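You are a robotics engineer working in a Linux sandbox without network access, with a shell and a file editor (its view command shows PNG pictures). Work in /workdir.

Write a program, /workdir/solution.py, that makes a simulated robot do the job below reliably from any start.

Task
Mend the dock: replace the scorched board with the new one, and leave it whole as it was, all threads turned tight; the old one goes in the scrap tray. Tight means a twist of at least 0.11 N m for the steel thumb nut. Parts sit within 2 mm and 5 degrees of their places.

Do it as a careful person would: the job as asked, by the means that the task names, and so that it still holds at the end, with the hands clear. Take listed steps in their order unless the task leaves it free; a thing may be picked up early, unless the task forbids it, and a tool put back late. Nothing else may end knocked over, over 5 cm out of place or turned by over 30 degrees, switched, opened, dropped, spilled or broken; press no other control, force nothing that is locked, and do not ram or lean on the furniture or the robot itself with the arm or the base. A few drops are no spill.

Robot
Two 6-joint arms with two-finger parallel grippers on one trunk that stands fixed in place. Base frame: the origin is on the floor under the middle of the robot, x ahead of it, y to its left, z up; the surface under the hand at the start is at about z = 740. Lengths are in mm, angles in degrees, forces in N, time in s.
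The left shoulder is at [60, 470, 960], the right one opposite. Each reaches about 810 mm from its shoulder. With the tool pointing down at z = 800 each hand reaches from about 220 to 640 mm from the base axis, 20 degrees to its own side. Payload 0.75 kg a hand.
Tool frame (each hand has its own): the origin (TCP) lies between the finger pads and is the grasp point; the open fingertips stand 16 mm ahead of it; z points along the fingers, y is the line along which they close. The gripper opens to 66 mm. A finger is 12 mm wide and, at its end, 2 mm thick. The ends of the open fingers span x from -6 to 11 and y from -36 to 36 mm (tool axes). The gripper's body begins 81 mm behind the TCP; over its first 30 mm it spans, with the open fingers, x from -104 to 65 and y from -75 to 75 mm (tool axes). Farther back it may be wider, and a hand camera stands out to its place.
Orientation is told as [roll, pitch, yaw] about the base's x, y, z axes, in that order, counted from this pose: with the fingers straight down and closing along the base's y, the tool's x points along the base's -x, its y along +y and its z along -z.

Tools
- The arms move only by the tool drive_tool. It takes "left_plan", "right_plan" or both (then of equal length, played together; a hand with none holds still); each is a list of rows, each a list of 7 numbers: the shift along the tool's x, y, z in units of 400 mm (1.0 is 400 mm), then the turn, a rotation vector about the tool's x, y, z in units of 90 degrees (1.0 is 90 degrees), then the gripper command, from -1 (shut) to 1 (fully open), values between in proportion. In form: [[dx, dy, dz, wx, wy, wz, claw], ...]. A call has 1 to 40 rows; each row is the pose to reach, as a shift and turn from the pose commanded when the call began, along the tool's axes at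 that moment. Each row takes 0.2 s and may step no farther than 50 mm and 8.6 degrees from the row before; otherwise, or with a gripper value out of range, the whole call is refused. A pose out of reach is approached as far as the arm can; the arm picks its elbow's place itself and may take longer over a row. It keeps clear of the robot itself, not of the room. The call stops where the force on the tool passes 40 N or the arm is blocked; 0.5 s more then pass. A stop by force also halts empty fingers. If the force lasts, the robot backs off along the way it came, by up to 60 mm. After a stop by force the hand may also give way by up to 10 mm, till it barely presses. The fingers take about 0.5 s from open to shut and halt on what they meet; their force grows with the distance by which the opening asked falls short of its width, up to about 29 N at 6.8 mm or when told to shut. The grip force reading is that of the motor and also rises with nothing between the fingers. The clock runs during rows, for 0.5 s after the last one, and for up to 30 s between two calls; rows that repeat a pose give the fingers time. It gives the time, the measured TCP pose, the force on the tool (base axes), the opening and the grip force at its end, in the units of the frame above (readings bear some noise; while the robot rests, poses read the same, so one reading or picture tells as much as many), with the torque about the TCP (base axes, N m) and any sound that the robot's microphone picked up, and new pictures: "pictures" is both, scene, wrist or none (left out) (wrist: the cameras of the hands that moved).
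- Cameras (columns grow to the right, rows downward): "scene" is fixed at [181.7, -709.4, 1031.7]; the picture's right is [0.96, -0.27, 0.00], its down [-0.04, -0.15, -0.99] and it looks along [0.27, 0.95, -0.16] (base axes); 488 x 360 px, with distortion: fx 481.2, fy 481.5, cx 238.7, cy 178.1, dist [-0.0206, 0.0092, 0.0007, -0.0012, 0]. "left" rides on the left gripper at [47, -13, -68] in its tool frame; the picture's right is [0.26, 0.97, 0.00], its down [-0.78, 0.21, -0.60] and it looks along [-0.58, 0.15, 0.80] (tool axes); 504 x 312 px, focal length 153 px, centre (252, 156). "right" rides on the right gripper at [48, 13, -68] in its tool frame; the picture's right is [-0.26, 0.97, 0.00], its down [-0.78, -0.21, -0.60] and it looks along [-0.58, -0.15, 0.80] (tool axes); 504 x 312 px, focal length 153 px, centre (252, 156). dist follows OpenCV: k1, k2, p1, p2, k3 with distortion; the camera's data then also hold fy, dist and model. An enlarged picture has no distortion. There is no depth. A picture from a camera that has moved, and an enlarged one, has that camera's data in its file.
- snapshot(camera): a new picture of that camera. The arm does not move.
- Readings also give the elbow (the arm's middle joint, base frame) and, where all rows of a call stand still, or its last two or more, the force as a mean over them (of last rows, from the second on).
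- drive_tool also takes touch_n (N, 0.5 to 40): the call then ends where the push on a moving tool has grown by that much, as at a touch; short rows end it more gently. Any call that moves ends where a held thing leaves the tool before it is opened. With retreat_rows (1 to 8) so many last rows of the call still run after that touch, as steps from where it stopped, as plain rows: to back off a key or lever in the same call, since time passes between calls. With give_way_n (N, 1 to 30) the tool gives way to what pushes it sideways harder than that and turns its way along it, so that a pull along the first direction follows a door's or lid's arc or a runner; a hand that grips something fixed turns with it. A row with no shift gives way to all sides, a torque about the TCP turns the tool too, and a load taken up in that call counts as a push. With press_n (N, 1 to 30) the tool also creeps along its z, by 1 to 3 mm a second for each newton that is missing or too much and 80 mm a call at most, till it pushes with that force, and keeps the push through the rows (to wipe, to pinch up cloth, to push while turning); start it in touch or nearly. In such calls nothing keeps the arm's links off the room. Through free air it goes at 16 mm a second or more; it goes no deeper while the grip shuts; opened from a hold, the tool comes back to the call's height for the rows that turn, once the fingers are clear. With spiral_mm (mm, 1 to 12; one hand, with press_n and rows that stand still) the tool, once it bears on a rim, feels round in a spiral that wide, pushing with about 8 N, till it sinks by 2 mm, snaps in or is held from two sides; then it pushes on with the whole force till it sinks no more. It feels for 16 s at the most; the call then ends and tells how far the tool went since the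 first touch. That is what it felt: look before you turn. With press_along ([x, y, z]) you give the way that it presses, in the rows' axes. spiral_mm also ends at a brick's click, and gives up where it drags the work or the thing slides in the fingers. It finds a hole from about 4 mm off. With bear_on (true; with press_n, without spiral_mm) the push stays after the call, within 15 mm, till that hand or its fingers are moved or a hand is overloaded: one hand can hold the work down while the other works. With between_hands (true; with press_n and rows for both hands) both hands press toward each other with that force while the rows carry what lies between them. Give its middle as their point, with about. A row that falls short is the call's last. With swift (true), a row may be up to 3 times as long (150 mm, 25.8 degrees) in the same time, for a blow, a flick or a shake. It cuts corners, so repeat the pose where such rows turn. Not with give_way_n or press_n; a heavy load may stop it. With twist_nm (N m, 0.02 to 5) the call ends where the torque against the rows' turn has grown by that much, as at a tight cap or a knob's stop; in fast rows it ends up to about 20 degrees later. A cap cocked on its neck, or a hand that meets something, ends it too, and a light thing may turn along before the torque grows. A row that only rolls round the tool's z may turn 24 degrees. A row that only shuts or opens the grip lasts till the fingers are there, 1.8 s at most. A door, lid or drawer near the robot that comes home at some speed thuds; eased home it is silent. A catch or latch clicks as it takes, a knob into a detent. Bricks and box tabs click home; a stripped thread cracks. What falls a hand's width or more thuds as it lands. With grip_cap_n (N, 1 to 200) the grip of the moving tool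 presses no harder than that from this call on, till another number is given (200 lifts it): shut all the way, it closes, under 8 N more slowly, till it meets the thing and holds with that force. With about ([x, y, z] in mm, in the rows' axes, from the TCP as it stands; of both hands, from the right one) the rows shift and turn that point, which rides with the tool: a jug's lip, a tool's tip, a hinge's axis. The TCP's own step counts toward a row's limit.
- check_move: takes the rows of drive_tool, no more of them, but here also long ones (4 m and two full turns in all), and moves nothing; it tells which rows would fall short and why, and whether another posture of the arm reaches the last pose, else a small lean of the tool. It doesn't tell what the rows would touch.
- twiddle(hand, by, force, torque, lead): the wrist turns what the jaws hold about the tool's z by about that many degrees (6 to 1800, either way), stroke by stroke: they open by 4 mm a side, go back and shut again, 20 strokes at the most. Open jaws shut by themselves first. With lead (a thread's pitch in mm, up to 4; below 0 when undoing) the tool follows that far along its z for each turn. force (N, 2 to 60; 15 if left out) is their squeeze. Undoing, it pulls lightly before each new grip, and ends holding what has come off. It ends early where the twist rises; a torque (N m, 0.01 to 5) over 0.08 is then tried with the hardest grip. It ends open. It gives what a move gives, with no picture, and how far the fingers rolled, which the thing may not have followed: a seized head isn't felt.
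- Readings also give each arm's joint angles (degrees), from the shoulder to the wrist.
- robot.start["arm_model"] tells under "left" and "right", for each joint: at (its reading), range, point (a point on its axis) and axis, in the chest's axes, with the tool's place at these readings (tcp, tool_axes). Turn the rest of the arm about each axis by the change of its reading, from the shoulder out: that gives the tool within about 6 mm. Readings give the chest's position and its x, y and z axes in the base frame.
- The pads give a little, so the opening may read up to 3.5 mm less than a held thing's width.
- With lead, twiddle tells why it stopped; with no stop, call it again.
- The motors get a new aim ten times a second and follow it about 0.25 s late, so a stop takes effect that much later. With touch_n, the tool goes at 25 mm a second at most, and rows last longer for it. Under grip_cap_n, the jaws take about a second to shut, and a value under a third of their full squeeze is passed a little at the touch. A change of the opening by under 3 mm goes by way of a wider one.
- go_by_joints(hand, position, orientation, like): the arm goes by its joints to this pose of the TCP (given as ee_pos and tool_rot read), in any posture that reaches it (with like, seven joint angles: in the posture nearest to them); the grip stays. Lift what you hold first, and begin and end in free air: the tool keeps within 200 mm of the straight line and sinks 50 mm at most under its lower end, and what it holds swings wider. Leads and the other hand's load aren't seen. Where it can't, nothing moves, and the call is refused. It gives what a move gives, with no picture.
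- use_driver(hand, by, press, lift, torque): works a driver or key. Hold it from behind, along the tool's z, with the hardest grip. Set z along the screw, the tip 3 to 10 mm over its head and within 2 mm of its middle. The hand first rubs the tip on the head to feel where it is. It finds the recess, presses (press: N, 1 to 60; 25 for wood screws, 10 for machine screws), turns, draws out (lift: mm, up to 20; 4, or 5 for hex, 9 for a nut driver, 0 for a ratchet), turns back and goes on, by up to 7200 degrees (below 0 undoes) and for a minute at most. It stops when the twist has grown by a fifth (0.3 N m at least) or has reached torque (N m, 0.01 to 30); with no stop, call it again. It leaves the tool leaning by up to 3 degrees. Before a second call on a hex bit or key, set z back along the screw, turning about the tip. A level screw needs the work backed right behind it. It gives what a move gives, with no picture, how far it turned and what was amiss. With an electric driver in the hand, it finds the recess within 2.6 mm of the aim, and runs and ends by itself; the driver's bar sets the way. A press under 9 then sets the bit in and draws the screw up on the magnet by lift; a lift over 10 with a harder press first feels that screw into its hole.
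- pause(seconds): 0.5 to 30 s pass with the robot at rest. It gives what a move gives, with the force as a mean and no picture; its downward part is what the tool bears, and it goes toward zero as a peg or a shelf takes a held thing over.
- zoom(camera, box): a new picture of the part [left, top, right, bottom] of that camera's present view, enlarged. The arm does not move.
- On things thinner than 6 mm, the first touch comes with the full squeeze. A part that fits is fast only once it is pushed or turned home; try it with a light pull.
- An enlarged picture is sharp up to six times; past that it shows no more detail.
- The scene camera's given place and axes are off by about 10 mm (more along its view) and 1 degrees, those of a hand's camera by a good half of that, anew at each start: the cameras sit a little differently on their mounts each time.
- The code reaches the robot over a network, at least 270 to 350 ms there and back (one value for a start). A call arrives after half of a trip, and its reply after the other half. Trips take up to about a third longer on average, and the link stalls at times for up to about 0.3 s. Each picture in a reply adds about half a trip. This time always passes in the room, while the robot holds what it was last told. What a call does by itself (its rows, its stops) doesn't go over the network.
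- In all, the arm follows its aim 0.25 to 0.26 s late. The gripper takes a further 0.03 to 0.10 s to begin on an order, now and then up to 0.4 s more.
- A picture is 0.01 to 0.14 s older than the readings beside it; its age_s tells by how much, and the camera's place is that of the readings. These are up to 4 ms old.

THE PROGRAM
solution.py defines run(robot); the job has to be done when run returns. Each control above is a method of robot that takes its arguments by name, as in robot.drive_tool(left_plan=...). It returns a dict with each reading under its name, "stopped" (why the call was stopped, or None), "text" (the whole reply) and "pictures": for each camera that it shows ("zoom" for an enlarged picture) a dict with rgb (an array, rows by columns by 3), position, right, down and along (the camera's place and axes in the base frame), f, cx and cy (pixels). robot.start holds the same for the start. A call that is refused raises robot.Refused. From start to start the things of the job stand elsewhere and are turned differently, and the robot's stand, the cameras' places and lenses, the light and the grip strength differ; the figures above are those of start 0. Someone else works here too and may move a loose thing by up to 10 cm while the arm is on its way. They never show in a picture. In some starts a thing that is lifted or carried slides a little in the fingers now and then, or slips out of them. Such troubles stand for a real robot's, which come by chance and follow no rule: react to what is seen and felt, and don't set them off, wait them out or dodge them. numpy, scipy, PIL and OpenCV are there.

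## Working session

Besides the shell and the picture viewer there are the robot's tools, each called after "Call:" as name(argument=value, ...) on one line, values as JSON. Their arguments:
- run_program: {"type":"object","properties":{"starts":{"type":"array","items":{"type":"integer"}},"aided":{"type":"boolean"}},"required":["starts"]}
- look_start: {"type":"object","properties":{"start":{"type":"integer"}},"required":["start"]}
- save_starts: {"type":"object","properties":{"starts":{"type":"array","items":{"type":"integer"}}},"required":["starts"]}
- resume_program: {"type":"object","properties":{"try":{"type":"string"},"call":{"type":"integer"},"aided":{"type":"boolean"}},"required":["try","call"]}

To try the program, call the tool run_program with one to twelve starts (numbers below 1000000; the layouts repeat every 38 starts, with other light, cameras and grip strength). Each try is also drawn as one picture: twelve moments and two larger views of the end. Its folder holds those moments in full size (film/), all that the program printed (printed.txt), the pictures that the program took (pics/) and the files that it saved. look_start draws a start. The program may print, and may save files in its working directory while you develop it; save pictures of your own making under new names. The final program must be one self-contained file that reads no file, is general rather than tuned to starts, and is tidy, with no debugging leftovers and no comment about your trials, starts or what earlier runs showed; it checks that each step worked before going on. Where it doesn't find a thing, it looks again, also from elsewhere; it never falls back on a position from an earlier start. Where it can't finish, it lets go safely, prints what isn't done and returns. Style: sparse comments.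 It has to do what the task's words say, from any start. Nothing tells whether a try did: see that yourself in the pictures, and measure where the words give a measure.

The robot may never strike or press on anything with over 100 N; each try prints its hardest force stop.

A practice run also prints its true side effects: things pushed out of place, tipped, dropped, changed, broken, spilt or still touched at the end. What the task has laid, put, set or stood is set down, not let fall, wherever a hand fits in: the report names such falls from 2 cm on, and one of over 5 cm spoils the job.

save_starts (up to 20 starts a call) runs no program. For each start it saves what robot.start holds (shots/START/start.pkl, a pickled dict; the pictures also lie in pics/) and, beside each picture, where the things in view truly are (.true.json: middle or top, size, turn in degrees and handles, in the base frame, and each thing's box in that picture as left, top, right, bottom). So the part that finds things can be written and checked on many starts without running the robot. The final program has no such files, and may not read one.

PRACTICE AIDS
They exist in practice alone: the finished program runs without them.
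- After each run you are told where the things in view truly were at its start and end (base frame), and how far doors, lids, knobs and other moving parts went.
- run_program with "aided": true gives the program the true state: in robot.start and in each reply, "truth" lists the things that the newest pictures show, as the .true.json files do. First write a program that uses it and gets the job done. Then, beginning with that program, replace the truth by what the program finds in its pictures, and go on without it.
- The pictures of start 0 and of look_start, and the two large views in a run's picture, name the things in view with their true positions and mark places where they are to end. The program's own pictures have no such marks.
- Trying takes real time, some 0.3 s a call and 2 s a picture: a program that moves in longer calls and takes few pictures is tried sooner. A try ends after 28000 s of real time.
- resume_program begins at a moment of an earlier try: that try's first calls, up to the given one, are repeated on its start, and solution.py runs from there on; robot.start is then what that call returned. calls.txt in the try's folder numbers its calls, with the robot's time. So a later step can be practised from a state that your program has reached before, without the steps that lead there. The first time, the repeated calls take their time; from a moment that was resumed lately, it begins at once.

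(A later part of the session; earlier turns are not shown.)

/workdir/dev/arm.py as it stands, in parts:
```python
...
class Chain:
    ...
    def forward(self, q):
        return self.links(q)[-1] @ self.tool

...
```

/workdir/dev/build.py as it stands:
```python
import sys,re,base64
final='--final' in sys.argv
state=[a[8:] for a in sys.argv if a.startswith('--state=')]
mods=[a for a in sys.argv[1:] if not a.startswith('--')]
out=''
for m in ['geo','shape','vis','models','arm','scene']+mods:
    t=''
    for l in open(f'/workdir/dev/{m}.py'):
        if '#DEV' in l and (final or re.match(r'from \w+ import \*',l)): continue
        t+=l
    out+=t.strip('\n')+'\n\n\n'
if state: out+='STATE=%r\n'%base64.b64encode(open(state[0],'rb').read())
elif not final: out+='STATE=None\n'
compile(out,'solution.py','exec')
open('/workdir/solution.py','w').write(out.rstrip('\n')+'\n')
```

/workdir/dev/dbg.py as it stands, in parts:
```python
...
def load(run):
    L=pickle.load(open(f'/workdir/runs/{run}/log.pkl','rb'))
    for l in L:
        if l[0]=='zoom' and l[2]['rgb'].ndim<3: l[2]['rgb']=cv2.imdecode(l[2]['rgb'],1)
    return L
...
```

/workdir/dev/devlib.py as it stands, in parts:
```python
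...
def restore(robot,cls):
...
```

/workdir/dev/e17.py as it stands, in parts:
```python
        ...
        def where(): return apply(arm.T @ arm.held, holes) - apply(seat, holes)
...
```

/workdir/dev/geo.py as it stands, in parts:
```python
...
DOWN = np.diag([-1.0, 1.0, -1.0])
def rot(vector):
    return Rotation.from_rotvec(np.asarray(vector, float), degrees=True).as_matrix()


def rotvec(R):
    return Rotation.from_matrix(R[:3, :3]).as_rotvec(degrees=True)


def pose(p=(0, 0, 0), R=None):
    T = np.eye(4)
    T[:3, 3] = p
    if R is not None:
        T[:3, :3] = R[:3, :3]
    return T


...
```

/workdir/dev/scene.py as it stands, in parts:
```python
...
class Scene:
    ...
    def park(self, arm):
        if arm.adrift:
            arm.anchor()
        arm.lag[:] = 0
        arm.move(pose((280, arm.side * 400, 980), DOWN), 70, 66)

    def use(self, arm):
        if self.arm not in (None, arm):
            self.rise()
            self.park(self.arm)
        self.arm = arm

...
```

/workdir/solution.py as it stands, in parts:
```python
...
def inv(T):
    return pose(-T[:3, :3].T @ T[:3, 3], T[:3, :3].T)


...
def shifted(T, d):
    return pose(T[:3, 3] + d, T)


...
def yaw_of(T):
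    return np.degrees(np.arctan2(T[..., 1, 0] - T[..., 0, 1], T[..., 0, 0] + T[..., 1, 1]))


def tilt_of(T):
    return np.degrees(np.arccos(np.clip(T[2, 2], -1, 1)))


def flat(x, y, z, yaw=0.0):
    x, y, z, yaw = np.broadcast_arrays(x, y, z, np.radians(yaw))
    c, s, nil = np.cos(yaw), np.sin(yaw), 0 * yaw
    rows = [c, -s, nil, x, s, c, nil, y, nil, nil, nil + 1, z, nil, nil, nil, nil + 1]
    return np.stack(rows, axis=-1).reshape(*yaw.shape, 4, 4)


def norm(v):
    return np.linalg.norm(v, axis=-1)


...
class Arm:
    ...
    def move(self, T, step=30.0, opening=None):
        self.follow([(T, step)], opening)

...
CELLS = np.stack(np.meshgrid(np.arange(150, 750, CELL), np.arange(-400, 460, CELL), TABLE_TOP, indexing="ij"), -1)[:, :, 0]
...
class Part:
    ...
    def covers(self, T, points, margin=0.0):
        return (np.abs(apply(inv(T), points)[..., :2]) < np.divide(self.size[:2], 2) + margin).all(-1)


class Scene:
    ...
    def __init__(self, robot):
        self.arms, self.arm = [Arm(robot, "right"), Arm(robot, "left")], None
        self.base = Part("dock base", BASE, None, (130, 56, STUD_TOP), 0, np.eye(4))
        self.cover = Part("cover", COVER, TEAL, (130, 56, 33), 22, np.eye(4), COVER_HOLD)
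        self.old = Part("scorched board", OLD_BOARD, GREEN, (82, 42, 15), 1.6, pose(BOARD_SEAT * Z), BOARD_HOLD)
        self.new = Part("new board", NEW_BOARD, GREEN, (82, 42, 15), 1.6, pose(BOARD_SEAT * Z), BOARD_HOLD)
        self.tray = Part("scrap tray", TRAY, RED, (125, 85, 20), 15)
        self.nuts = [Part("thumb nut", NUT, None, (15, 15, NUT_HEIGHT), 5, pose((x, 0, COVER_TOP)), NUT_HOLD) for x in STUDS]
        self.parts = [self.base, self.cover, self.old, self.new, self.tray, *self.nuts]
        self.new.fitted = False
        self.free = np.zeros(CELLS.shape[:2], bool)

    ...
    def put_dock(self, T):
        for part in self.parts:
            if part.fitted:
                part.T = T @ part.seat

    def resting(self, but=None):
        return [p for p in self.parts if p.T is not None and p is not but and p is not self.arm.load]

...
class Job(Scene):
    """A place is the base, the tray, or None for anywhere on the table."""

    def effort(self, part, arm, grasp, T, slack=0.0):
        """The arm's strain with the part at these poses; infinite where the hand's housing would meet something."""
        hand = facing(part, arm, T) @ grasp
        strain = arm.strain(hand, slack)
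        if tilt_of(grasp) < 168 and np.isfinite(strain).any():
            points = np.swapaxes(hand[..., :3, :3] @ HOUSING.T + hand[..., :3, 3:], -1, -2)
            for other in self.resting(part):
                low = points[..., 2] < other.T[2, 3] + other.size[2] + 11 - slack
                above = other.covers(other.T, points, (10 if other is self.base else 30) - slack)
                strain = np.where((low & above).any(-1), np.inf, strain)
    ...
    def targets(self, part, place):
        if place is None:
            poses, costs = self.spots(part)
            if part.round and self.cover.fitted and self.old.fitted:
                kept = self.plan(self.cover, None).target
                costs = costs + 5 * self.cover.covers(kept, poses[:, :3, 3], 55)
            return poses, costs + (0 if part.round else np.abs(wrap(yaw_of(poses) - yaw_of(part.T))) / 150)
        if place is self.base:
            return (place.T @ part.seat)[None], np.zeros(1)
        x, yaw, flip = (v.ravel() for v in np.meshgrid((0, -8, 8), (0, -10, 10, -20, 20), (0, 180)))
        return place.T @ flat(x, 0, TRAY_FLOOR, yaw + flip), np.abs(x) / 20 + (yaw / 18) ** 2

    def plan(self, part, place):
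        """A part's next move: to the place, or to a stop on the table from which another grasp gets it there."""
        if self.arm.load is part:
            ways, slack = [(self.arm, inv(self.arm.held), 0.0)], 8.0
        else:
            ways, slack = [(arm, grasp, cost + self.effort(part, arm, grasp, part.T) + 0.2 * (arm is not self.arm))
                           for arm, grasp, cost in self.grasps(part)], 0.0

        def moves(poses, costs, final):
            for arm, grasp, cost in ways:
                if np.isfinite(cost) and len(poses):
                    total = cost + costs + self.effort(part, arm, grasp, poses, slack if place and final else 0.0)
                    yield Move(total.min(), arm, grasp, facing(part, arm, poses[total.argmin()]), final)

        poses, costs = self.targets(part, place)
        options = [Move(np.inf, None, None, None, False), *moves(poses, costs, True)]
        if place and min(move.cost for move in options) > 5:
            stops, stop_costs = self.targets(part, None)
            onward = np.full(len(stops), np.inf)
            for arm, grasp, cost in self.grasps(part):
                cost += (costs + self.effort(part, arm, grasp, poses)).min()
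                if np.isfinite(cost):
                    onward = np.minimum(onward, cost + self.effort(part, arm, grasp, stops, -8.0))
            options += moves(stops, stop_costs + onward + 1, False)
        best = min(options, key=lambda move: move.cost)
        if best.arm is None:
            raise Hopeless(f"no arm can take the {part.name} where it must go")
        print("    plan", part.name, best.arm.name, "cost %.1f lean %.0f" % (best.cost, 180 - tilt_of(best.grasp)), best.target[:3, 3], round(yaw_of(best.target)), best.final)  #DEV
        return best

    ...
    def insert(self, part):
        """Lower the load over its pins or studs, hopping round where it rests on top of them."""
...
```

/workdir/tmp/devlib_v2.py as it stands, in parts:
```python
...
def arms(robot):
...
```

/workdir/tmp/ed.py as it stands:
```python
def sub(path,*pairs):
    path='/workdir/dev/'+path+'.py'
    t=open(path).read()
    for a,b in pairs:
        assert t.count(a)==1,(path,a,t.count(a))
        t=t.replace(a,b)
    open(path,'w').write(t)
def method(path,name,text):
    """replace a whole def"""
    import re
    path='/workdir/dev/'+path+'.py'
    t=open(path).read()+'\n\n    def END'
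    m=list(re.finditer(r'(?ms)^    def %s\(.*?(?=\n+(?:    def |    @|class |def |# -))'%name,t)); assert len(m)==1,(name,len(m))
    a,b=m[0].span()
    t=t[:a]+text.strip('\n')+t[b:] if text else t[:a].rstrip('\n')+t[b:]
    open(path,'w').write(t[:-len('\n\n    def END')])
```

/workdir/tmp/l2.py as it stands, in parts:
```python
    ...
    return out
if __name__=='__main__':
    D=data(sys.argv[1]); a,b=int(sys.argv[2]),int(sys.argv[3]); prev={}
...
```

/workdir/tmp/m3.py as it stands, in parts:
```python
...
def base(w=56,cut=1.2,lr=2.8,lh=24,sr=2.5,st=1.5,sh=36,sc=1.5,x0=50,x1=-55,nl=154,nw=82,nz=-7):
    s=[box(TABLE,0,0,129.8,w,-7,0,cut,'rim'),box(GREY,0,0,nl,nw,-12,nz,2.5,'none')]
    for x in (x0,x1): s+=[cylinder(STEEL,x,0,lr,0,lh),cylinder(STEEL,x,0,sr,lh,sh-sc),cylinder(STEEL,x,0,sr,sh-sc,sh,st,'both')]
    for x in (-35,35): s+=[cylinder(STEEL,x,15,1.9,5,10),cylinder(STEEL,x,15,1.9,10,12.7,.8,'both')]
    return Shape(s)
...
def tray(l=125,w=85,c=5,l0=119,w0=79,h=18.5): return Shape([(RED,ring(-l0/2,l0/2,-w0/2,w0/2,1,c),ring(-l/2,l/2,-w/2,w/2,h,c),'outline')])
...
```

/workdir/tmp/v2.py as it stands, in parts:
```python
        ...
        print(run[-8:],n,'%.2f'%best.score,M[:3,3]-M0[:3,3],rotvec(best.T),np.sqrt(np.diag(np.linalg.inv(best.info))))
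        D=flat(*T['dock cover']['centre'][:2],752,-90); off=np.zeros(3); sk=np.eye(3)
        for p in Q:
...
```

View /workdir/tmp/a.png

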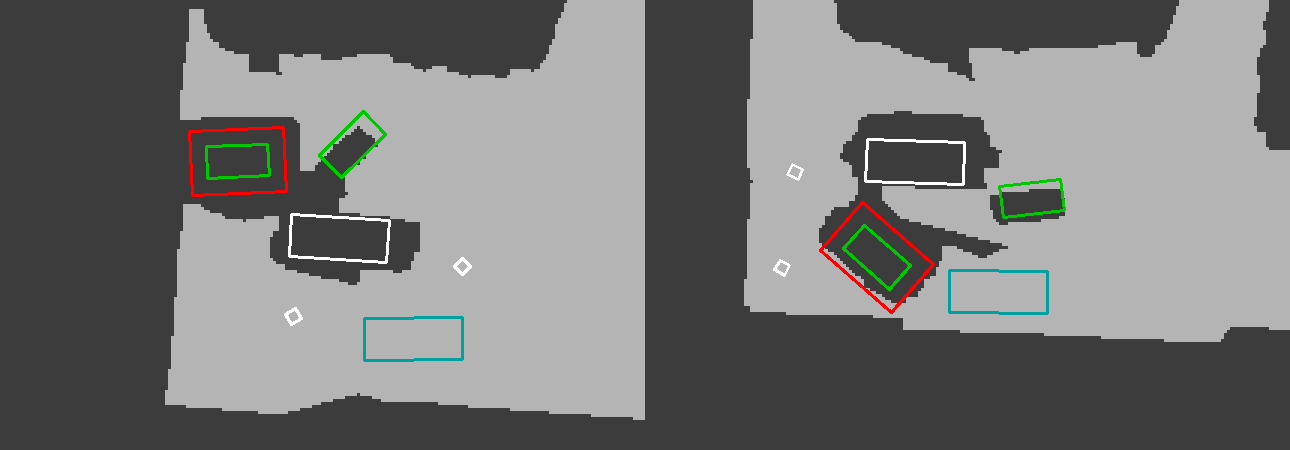

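```bash
cd /workdir/tmp; cat > e.py <<'EOF'
from ed import *
sub('job',('''    """A place is the base, the tray, or None for anywhere on the table."""
''','''    """A place is the base, the tray, or None for anywhere on the table."""

    berth, stop = None, None
'''),
('''            if part.round and self.cover.fitted and self.old.fitted:
                kept = self.plan(self.cover, None).target
                costs = costs + 5 * self.cover.covers(kept, poses[:, :3, 3], 55)
''','''            for kept in (self.berth, self.stop):
                if part.round and kept is not None:
                    costs = costs + 5 * self.cover.covers(kept, poses[:, :3, 3], 55)
            if part is self.cover and self.berth is not None:
                costs = costs + norm((poses - self.berth)[:, :2, 3]) / 15 + np.abs(yaw_of(poses @ inv(self.berth))) / 20
'''),
('''    def plan(self, part, place):
        """A part's''','''    def best_move(self, part, place, shunned=()):
        """A part's'''),
('''        poses, costs = self.targets(part, place)
        options''','''        poses, costs = self.targets(part, place)
        for T in shunned:
            costs = np.where(norm((poses - T)[:, :2, 3]) < 40, np.inf, costs)
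        options'''),
('''        best = min(options, key=lambda move: move.cost)
        if best.arm is None:
''','''        return min(options, key=lambda move: move.cost)

    def choose_berth(self):
        """Choose a place for the cover that leaves a way for both boards; True if there is one."""
        cover, home, tried, ways = self.cover, self.cover.T, [], []
        self.berth = None
        while len(tried) < 12:
            aside = self.best_move(cover, None, tried)
            if aside.cost + 5 >= min((way[0] for way in ways), default=np.inf):
                break
            tried.append(aside.target)
            cover.T = aside.target
            fit = self.best_move(self.new, self.base)
            cost = aside.cost + fit.cost + (self.best_move(self.old, self.tray).cost if self.old.fitted else 2)
            cover.T = home
            if np.isfinite(cost):
                ways.append((cost, aside.target, None if fit.final else fit.target))
        _, self.berth, self.stop = min(ways, key=lambda way: way[0], default=(None,) * 3)
        print("    berth", len(tried), [(round(w[0], 1), w[1][:2, 3]) for w in ways])  #DEV
        return bool(ways)

    def plan(self, part, place):
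        best = self.best_move(part, place)
        if best.arm is None:
'''))
EOF
python3 e.py; cd ../dev; python3 build.py devlib job devrun; cd ../tmp; cat > p1.py <<'EOF'
import sys,pickle,json,glob,time,copy; sys.path.insert(0,'/workdir')
import solution as S
from solution import *
S.print=lambda *a: None
print=S._print
class R:
    Refused=Exception
def make(s):
    r=R(); r.start=pickle.load(open(f'/workdir/shots/{s}/start.pkl','rb'))
    th={}
    for f in glob.glob(f'/workdir/shots/{s}/pics/*.true.json'):
        for t in json.load(open(f))['things']:
            if 'centre' in t: th[t['name']]=t
    j=Job(r); j.arm=j.arms[1]; c=th['dock cover']['centre']
    j.put_dock(flat(*c[:2],752,-90))
    j.new.T=flat(*th['new board']['centre'][:2],740,th['new board']['yaw']); j.tray.T=flat(*th['scrap tray']['centre'][:2],740,th['scrap tray']['yaw'])
    j.table=(CELLS[...,0]>c[0]-200)&(CELLS[...,0]<c[0]+150)&(CELLS[...,1]<c[1]+220)&(CELLS[...,1]>c[1]-400)
    j.free=j.table&~j.new.covers(j.new.T,CELLS,8)&~j.tray.covers(j.tray.T,CELLS,15)&~j.base.covers(j.base.T,CELLS,(38,25))
    return j,c
def go(j,c,part,place):
    line=''
    for k in range(4):
        m=j.best_move(part,place)
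        if m.arm is None: return line+' FAIL'
        j.arm=m.arm; part.T=m.target; part.fitted=m.final and place is j.base
        line+=' %s%s%.0f/%.1f'%('| ' if k==0 else '',m.arm.name[0].upper(),180-tilt_of(m.grasp),m.cost)+('(%d,%d)'%tuple(m.target[:2,3]-c[:2]) if not(place and m.final) else '')
        if m.final: return line
    return line+' LOOP'
if __name__=='__main__':
  rng=np.random.default_rng(1)
  for s in map(int,sys.argv[1:]):
    j,c=make(s); t0=time.time(); ok=j.choose_berth(); t1=time.time(); line=''; extra=''
    for n,(part,place) in enumerate([(j.nuts[0],None),(j.nuts[1],None),(j.cover,None),(j.old,j.tray),(j.new,j.base),(j.cover,j.base),(j.nuts[1],j.base),(j.nuts[0],j.base)]):
        if n==3: j.berth=None
        if n>=4:
            keep=[(p.T,p.fitted) for p in j.parts],j.arm
            for rep in range(6 if n<6 else 2):
                for _ in range(200):
                    a=rng.uniform(0,6.28); T=shifted(part.T,rng.uniform(50,100)*np.array([np.cos(a),np.sin(a),0]))
                    cells=part.covers(T,CELLS,12)
                    if j.table[cells].all() and not any(o.covers(o.T,CELLS[cells],12 if o is j.base else 0).any() for o in j.resting(part)): break
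                else: continue
                part.T=T; d=min(norm((T[:3,3]-a.shoulder)[:2]) for a in j.arms)
                l=go(j,c,part,place)
                if 'FAIL' in l and part is j.new and j.choose_berth(): l=go(j,c,j.cover,None)+go(j,c,part,place); extra+=' (re-berth)'
                if 'FAIL' in l or 'LOOP' in l: extra+=' [%s %d,%d d%d%s]'%(part.name,*T[:2,3],d,l)
                for p,k in zip(j.parts,keep[0]): p.T,p.fitted=k
                j.arm=keep[1]; j.berth=None
        line+=go(j,c,part,place)
    print(s,'%.1fs'%(t1-t0),ok,line,extra,flush=True)
EOF
(python3 p1.py $(seq 0 2 37) > o1 2>&1 &); python3 p1.py $(seq 1 2 37) > o2 2>&1; sleep 5; cat o1 o2 | sort -n
```

```text
0 0.4s True  | L4/1.9(-118,163) | L2/1.7(-118,-93) | L4/2.2(-118,35) | L4/1.2 | R12/2.4 | L4/1.4 | L2/1.3 | L4/1.4  [cover 218,52 d446 FAIL] [cover 221,48 d451 FAIL] [cover 228,39 d462 FAIL] [cover 222,46 d454 FAIL]
1 0.2s True  | L6/2.8(-10,161) | L2/3.2(-154,177) | L8/2.4(-122,-47) | L12/2.3 | L8/1.7 | L8/1.6 | L2/0.9 | L6/2.2 
2 0.6s True  | L6/2.7(-24,163) | L0/2.5(-88,179) | L8/2.6(-120,51) | L20/3.6 | L4/2.4 | L8/1.5 | L0/0.9 | L6/2.3 
3 0.2s True  | L0/1.2(-118,127) | L0/1.2(-38,159) | L4/1.8(-118,-177) | L0/1.2 | L0/1.2 | L4/1.2 | L0/0.8 | L0/0.8  [cover 223,38 d461 FAIL]
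4 1.8s True  | L4/1.7(-56,161) | L0/1.3(-136,161) | L0/2.2(-120,33) | L20/3.7 | L12/3.0 | L0/1.2 | L0/0.8 | L4/1.3 
5 1.5s True  | L8/4.3(-106,-111) | L4/3.9(-170,-127) | L8/4.0(6,161) | L8/1.7 | L32/9.4(-138,129) L8/1.6 | L8/1.5 | L4/1.4 | L8/2.6 
6 1.5s True  | L6/2.7(-56,163) | L0/1.4(-136,163) | L8/2.6(-120,35) | L16/3.0 | R20/3.4 | L8/1.7 | L0/0.9 | L6/2.3 
7 0.3s True  | L0/1.2(-118,-33) | L0/1.1(-102,143) | L4/1.8(-118,-177) | L8/1.9 | L0/1.2 | L4/1.2 | L0/0.7 | L0/0.9  [cover 235,23 d479 FAIL] [thumb nut 210,46 d449 FAIL]
8 0.4s True  | R2/1.8(-122,-41) | L14/5.0(6,167) | R12/2.9(-26,-217) | R16/3.1 | R12/2.1 | R12/2.1 | L14/4.1 | R2/1.5 
9 3.2s True  | R2/1.8(-122,-57) | R14/4.3(-138,-137) | R12/2.6(-42,-217) | L40/7.9 | R8/2.7 | R12/2.1 | R14/3.8 | R2/1.3 
10 0.3s True  | L2/1.3(-54,161) | L0/1.3(-134,161) | L0/2.1(-118,33) | L8/1.9 | L16/2.7 | L0/1.1 | L0/0.7 | L2/0.9  [new board 233,-47 d456 FAIL] [cover 223,54 d446 FAIL] [cover 235,37 d467 FAIL]
11 0.9s True  | R0/1.6(-24,-169) | R6/2.7(-24,-249) | R4/1.9(-120,-185) | L24/4.4 | R4/1.8 | R4/1.3 | R6/2.1 | R0/1.0 
12 0.4s True  | L4/1.7(-24,161) | L4/2.1(-120,-143) | L0/2.3(-120,81) | L4/1.5 | L0/1.4 | L0/1.2 | L4/1.6 | L4/1.3 
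13 0.4s True  | L0/1.3(-120,127) | L0/1.2(-40,159) | L8/2.1(-120,-177) | L0/1.3 | L0/1.2 | L8/1.5 | L0/0.8 | L0/0.9 
14 0.4s True  | L4/1.7(-104,145) | L0/1.3(-24,161) | L0/2.4(-120,-79) | L4/1.6 | L0/1.4 | L0/1.3 | L0/0.9 | L4/1.3 
15 4.6s True  | R2/1.9(-24,-171) | L4/1.9(-120,101) | R12/2.7(-120,-187) | L16/2.7 | L28/7.9(-120,-27) R8/2.5 | R12/2.0 | L4/1.5 | R2/1.5 
16 0.4s True  | L2/1.4(-6,161) | L2/1.7(-118,-143) | L0/2.2(-118,-15) | L0/1.3 | L0/1.0 | L0/1.1 | L2/1.3 | L2/1.0 
17 0.3s True  | R2/2.0(-8,-219) | L4/2.2(-56,165) | R12/2.9(-104,-283) | R12/2.0 | R12/2.1 | R12/2.0 | L4/1.5 | R2/1.5 
18 0.2s True  | L4/1.8(-24,161) | L4/1.8(-120,-127) | L0/2.3(-120,113) | L20/3.7 | L0/1.4 | L0/1.1 | L4/1.4 | L4/1.3 
19 1.4s True  | L14/5.9(-92,-63) | L4/3.1(-156,177) | L12/4.8(4,161) | L12/2.5 | R8/9.6(-140,-159) L20/3.2 | L12/2.4 | L4/1.4 | L14/4.1 
20 0.2s True  | L6/2.7(-104,131) | L0/1.4(-24,163) | L16/3.7(-120,-141) | L8/2.0 | L8/1.6 | L16/2.5 | L0/1.0 | L6/2.2 
21 0.3s True  | L8/3.0(-138,-127) | L2/3.0(-154,-63) | L8/3.2(-138,113) | L8/1.5 | L8/1.5 | L8/1.5 | L2/1.1 | L8/2.5 
22 0.6s True  | R0/1.5(-120,-41) | R6/2.6(-120,39) | R4/2.5(8,-233) | L24/4.8 | R4/1.5 | R4/1.4 | R6/2.2 | R0/1.0 
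23 0.4s True  | L2/1.3(-54,161) | L0/1.3(-134,161) | L0/2.1(-118,33) | L4/1.6 | L16/2.2 | L0/1.1 | L0/0.7 | L2/0.9 
24 0.3s True  | L0/1.2(-118,47) | L0/1.1(-118,-33) | L4/1.8(-118,-177) | L0/1.2 | L0/1.0 | L4/1.2 | L0/0.8 | L0/0.8 
25 6.1s True  | L6/2.7(-24,163) | L0/3.5(8,131) | L8/2.6(-120,83) | L12/2.0 | R0/5.4(-120,-61) L8/1.9 | L8/1.5 | L0/1.0 | L6/2.3 
26 0.4s True  | L4/1.9(-6,163) | L0/2.8(-150,99) | L4/2.3(-118,-29) | L4/1.3 | L0/1.3 | L4/1.2 | L0/0.9 | L4/1.5  [cover 225,-38 d462 FAIL] [thumb nut 232,73 d432 FAIL]
27 0.1s True  | L0/1.3(-134,159) | L0/1.3(-118,-97) | L0/2.1(-118,31) | L0/1.0 | L12/1.8 | L0/1.0 | L0/0.9 | L0/0.7 
28 2.3s True  | L6/2.6(-26,161) | L10/5.5(-170,-191) | L8/2.4(-122,113) | L12/2.5 | R12/5.0(-122,-63) L8/1.8 | L8/1.5 | L10/3.0 | L6/2.2 
29 2.2s True  | L4/1.7(-24,161) | L12/4.1(-136,-207) | L0/2.3(-120,81) | L4/1.3 | R8/4.8(-120,-79) L0/1.7 | L0/1.2 | L12/3.4 | L4/1.3 
30 0.3s True  | L4/1.7(-24,161) | L8/3.2(-136,-191) | L0/2.2(-120,65) | L8/1.7 | L0/1.5 | L0/1.2 | L8/2.7 | L4/1.3 
31 0.5s True  | R12/4.1(-74,-157) | L4/2.0(-26,163) | L12/3.1(-122,115) | L16/3.0 | L4/3.5 | L12/2.2 | L4/1.4 | R12/3.7 
32 0.2s True  | L2/2.0(-134,-159) | L0/2.7(-150,97) | L0/2.2(-118,-31) | L0/1.1 | L12/2.4 | L0/1.1 | L0/0.8 | L2/1.5  [cover 221,30 d467 FAIL] [thumb nut 210,-133 d368 FAIL] [thumb nut 233,29 d473 FAIL]
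33 0.3s True  | L0/1.2(-54,159) | L0/1.2(-134,159) | L0/2.1(-118,31) | L0/1.2 | L0/1.2 | L0/1.0 | L0/0.7 | L0/0.8 
34 4.3s True  | R12/4.1(-10,-173) | L4/2.0(-26,163) | L12/3.1(-122,99) | L24/4.4 | R8/7.6(-154,-29) L8/2.8 | L12/2.2 | L4/1.4 | R12/3.7 
35 0.2s True  | L14/4.6(-10,163) | L4/3.6(-170,35) | R32/5.7(-58,-221) | L12/2.2 | L12/2.6 | R32/5.1 | L4/1.5 | L14/4.0 
36 0.2s True  | L0/1.5(-20,161) | L0/2.0(-84,-143) | L0/2.3(-116,49) | L0/1.1 | R16/2.8 | L0/1.2 | L0/1.2 | L0/0.8  [cover 157,110 d372 FAIL] [cover 219,93 d408 FAIL] [cover 137,184 d295 FAIL]
37 0.3s True  | R0/1.5(-120,-41) | R6/2.6(-120,39) | R4/1.9(-120,-185) | L20/3.8 | R4/1.7 | R4/1.3 | R6/2.2 | R0/1.0 
```

```bash
cd /workdir/dev; cat > e22.py <<'EOF'
def run(robot):
    job, done = restore(robot, Job)
    arm=job.arms[1]; job.park(job.arms[0]); job.park(arm); job.use(arm)
    arm.move(pose((320,80,850),DOWN))
    shown=set()
    for z in (765,830):
      for yaw,lean in ((0,0),(-90,0),(90,0),(-90,12),(0,-15),(-150,0)):
        line=''
        for y in (-60,0,60,120,180):
            line+='  y%d:'%y
            for x in (150,175,200,215,230,245):
                T=flat(x,y,z,yaw)@pose(R=rot(-lean*Y)@DOWN)
                d=inv(arm.chain.forward(arm.command))@T
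                r=robot.check_move(left_plan=[[float(v) for v in (*d[:3,3]/400,*rotvec(d)/90,1)]])
                t=r['text']; k=t[:25]
                if k not in shown and len(shown)<5: shown.add(k); print(x,y,t[:400])
                line+='x' if 'short' in t and 'No row' not in t and 'no row' not in t else '.'
        print(z,yaw,lean,line)
EOF
python3 build.py devlib job e22
```

```text
(no output)
```

Call:
run_program(starts=[36], aided=true)

```text
start 36: the program ran to its end; ended at 142 s after 365 calls; force stops 0; side effects: none; picture: runs/041_start36/film.png
truly, at the start (base frame, mm): new board middle [316.0, -125.0, 748.0], turned -168.0 degrees; dock cover middle [330.0, 95.0, 768.0], turned -90.0 degrees; steel thumb nut middle [330.0, 150.0, 784.0], turned -90.0 degrees; steel thumb nut middle [330.0, 45.0, 784.0], turned -90.0 degrees; scrap tray top [439.0, 197.0, 744.0], turned -76.0 degrees; dock base middle [330.0, 95.0, 766.0], turned -90.0 degrees; scrap tray middle [439.0, 197.0, 750.0], turned -76.0 degrees; dock leaflet middle [657.0, 48.0, 873.0], turned -79.0 degrees
truly, at the end (base frame, mm): new board middle [316.0, -125.0, 748.0], turned -168.0 degrees; dock cover middle [330.0, 95.0, 768.0], turned -90.0 degrees; steel thumb nut middle [330.0, 150.0, 784.0], turned -90.0 degrees; steel thumb nut middle [330.0, 45.0, 784.0], turned -90.0 degrees; scrap tray top [439.0, 197.0, 744.0], turned -76.0 degrees; dock base middle [330.0, 95.0, 766.0], turned -90.0 degrees; scrap tray middle [439.0, 197.0, 750.0], turned -76.0 degrees; middle frame middle [440.0, -430.0, 751.0], turned -92.0 degrees; dock leaflet middle [657.0, 48.0, 873.0], turned -79.0 degrees; screen unit middle [570.0, -440.0, 746.0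], turned -88.0 degrees; back shell middle [445.0, -650.0, 763.0], turned -90.0 degrees
150 -60 left hand would fall short: row 1 (row 1: the arm would meet the robot's body; short by 73.0 mm and 0.0 degrees; no clear posture reaches the last pose from here)
245 -60 every row is in reach
765 0 0   y-60:xxxxx.  y0:xxxxx.  y60:xxxx..  y120:xxxx..  y180:xxx...
765 -90 0   y-60:xxxxx.  y0:xxxxx.  y60:xxxxx.  y120:xxxxx.  y180:xxxxx.
765 90 0   y-60:xxxxx.  y0:xxxxx.  y60:xxxxx.  y120:xxxxx.  y180:xxxxx.
765 -90 12   y-60:xxxxxx  y0:xxxxxx  y60:xxxxxx  y120:xxxxxx  y180:xxxxxx
765 0 -15   y-60:xx....  y0:xx....  y60:xx....  y120:xx....  y180:xx....
765 -150 0   y-60:xxxxx.  y0:xxxxx.  y60:xxxxx.  y120:xxxxx.  y180:xxxxx.
830 0 0   y-60:xx....  y0:xx....  y60:xx....  y120:xx....  y180:xx....
830 -90 0   y-60:xxxx..  y0:xxxx..  y60:xxxx..  y120:xxxx..  y180:xxxx..
830 90 0   y-60:xxxx..  y0:xxxx..  y60:xxxx..  y120:xxxx..  y180:xxxx..
830 -90 12   y-60:xxxx..  y0:xxxx..  y60:xxxx..  y120:xxxx..  y180:xxxx..
830 0 -15   y-60:xx....  y0:xx....  y60:xx....  y120:xx....  y180:xx....
830 -150 0   y-60:xxx...  y0:xxx...  y60:xxx...  y120:xxx...  y180:xxx...
```

```bash
cd /workdir/dev; cat > e22.py <<'EOF'
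def run(robot):
    job, done = restore(robot, Job)
    arm=job.arms[1]; job.park(job.arms[0]); job.park(arm); job.use(arm)
    arm.move(pose((340,120,800),DOWN))
    def limit(y,z,R):
        lo,hi=110,310
        for _ in range(6):
            x=(lo+hi)/2
            d=inv(arm.chain.forward(arm.command))@pose((x,y,z),R)
            if 'every row' in robot.check_move(left_plan=[[float(v) for v in (*d[:3,3]/400,*rotvec(d)/90,1)]])['text']: hi=x
            else: lo=x
        return round(hi)
    for yaw in (0,-90): print('yaw',yaw,[(y,limit(y,760,rot(yaw*Z)@DOWN)) for y in (0,60,120,180,240,300,360)])
    for y in (20,150): print('y',y,[(yaw,limit(y,760,rot(yaw*Z)@DOWN)) for yaw in (-170,-150,-120,-90,-60,-30,0,30,60,90)])
    for yaw in (0,-90): print('z',yaw,[(z,limit(20,z,rot(yaw*Z)@DOWN)) for z in (760,780,800,820,840,870,900)])
    for yaw in (0,-90): print('tilt',yaw,[(t,limit(20,760,rot(t*Y)@rot(yaw*Z)@DOWN)) for t in (-20,-10,0,10,20)])
    print('lean',[(l,limit(20,760,rot(-90*Z)@rot(-l*Y)@DOWN)) for l in (0,8,16,24,32)])
EOF
python3 build.py devlib job e22
```

```text
(no output)
```

Call:
run_program(starts=[36], aided=true)

```text
start 36: the program ran to its end; ended at 148 s after 383 calls; force stops 0; side effects: dock nut is still touched; picture: runs/042_start36/film.png
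truly, at the start (base frame, mm): new board middle [316.0, -125.0, 748.0], turned -168.0 degrees; dock cover middle [330.0, 95.0, 768.0], turned -90.0 degrees; steel thumb nut middle [330.0, 150.0, 784.0], turned -90.0 degrees; steel thumb nut middle [330.0, 45.0, 784.0], turned -90.0 degrees; scrap tray top [439.0, 197.0, 744.0], turned -76.0 degrees; dock base middle [330.0, 95.0, 766.0], turned -90.0 degrees; scrap tray middle [439.0, 197.0, 750.0], turned -76.0 degrees; dock leaflet middle [657.0, 48.0, 873.0], turned -79.0 degrees
truly, at the end (base frame, mm): new board middle [316.0, -125.0, 748.0], turned -168.0 degrees; dock cover middle [330.0, 94.0, 768.0], turned -90.0 degrees; steel thumb nut middle [331.0, 149.0, 784.0], turned -91.0 degrees; steel thumb nut middle [330.0, 44.0, 784.0], turned -90.0 degrees; scrap tray top [439.0, 197.0, 744.0], turned -76.0 degrees; dock base middle [330.0, 94.0, 766.0], turned -90.0 degrees; scrap tray middle [439.0, 197.0, 750.0], turned -76.0 degrees; middle frame middle [440.0, -430.0, 751.0], turned -92.0 degrees; dock leaflet middle [657.0, 48.0, 873.0], turned -79.0 degrees; screen unit middle [570.0, -440.0, 746.0], turned -88.0 degrees; back shell middle [445.0, -650.0, 763.0], turned -90.0 degrees
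yaw 0 [(0, 235), (60, 235), (120, 235), (180, 235), (240, 235), (300, 238), (360, 238)]
yaw -90 [(0, 251), (60, 251), (120, 251), (180, 251), (240, 254), (300, 254), (360, 254)]
y 20 [(-170, 219), (-150, 232), (-120, 251), (-90, 251), (-60, 251), (-30, 232), (0, 235), (30, 232), (60, 251), (90, 254)]
y 150 [(-170, 216), (-150, 232), (-120, 251), (-90, 251), (-60, 248), (-30, 232), (0, 235), (30, 229), (60, 248), (90, 251)]
z 0 [(760, 235), (780, 204), (800, 194), (820, 191), (840, 188), (870, 122), (900, 113)]
z -90 [(760, 251), (780, 238), (800, 235), (820, 226), (840, 216), (870, 163), (900, 113)]
tilt 0 [(-20, 266), (-10, 257), (0, 235), (10, 194), (20, 188)]
tilt -90 [(-20, 282), (-10, 266), (0, 251), (10, 229), (20, 219)]
lean [(0, 251), (8, 254), (16, 254), (24, 254), (32, 254)]
```

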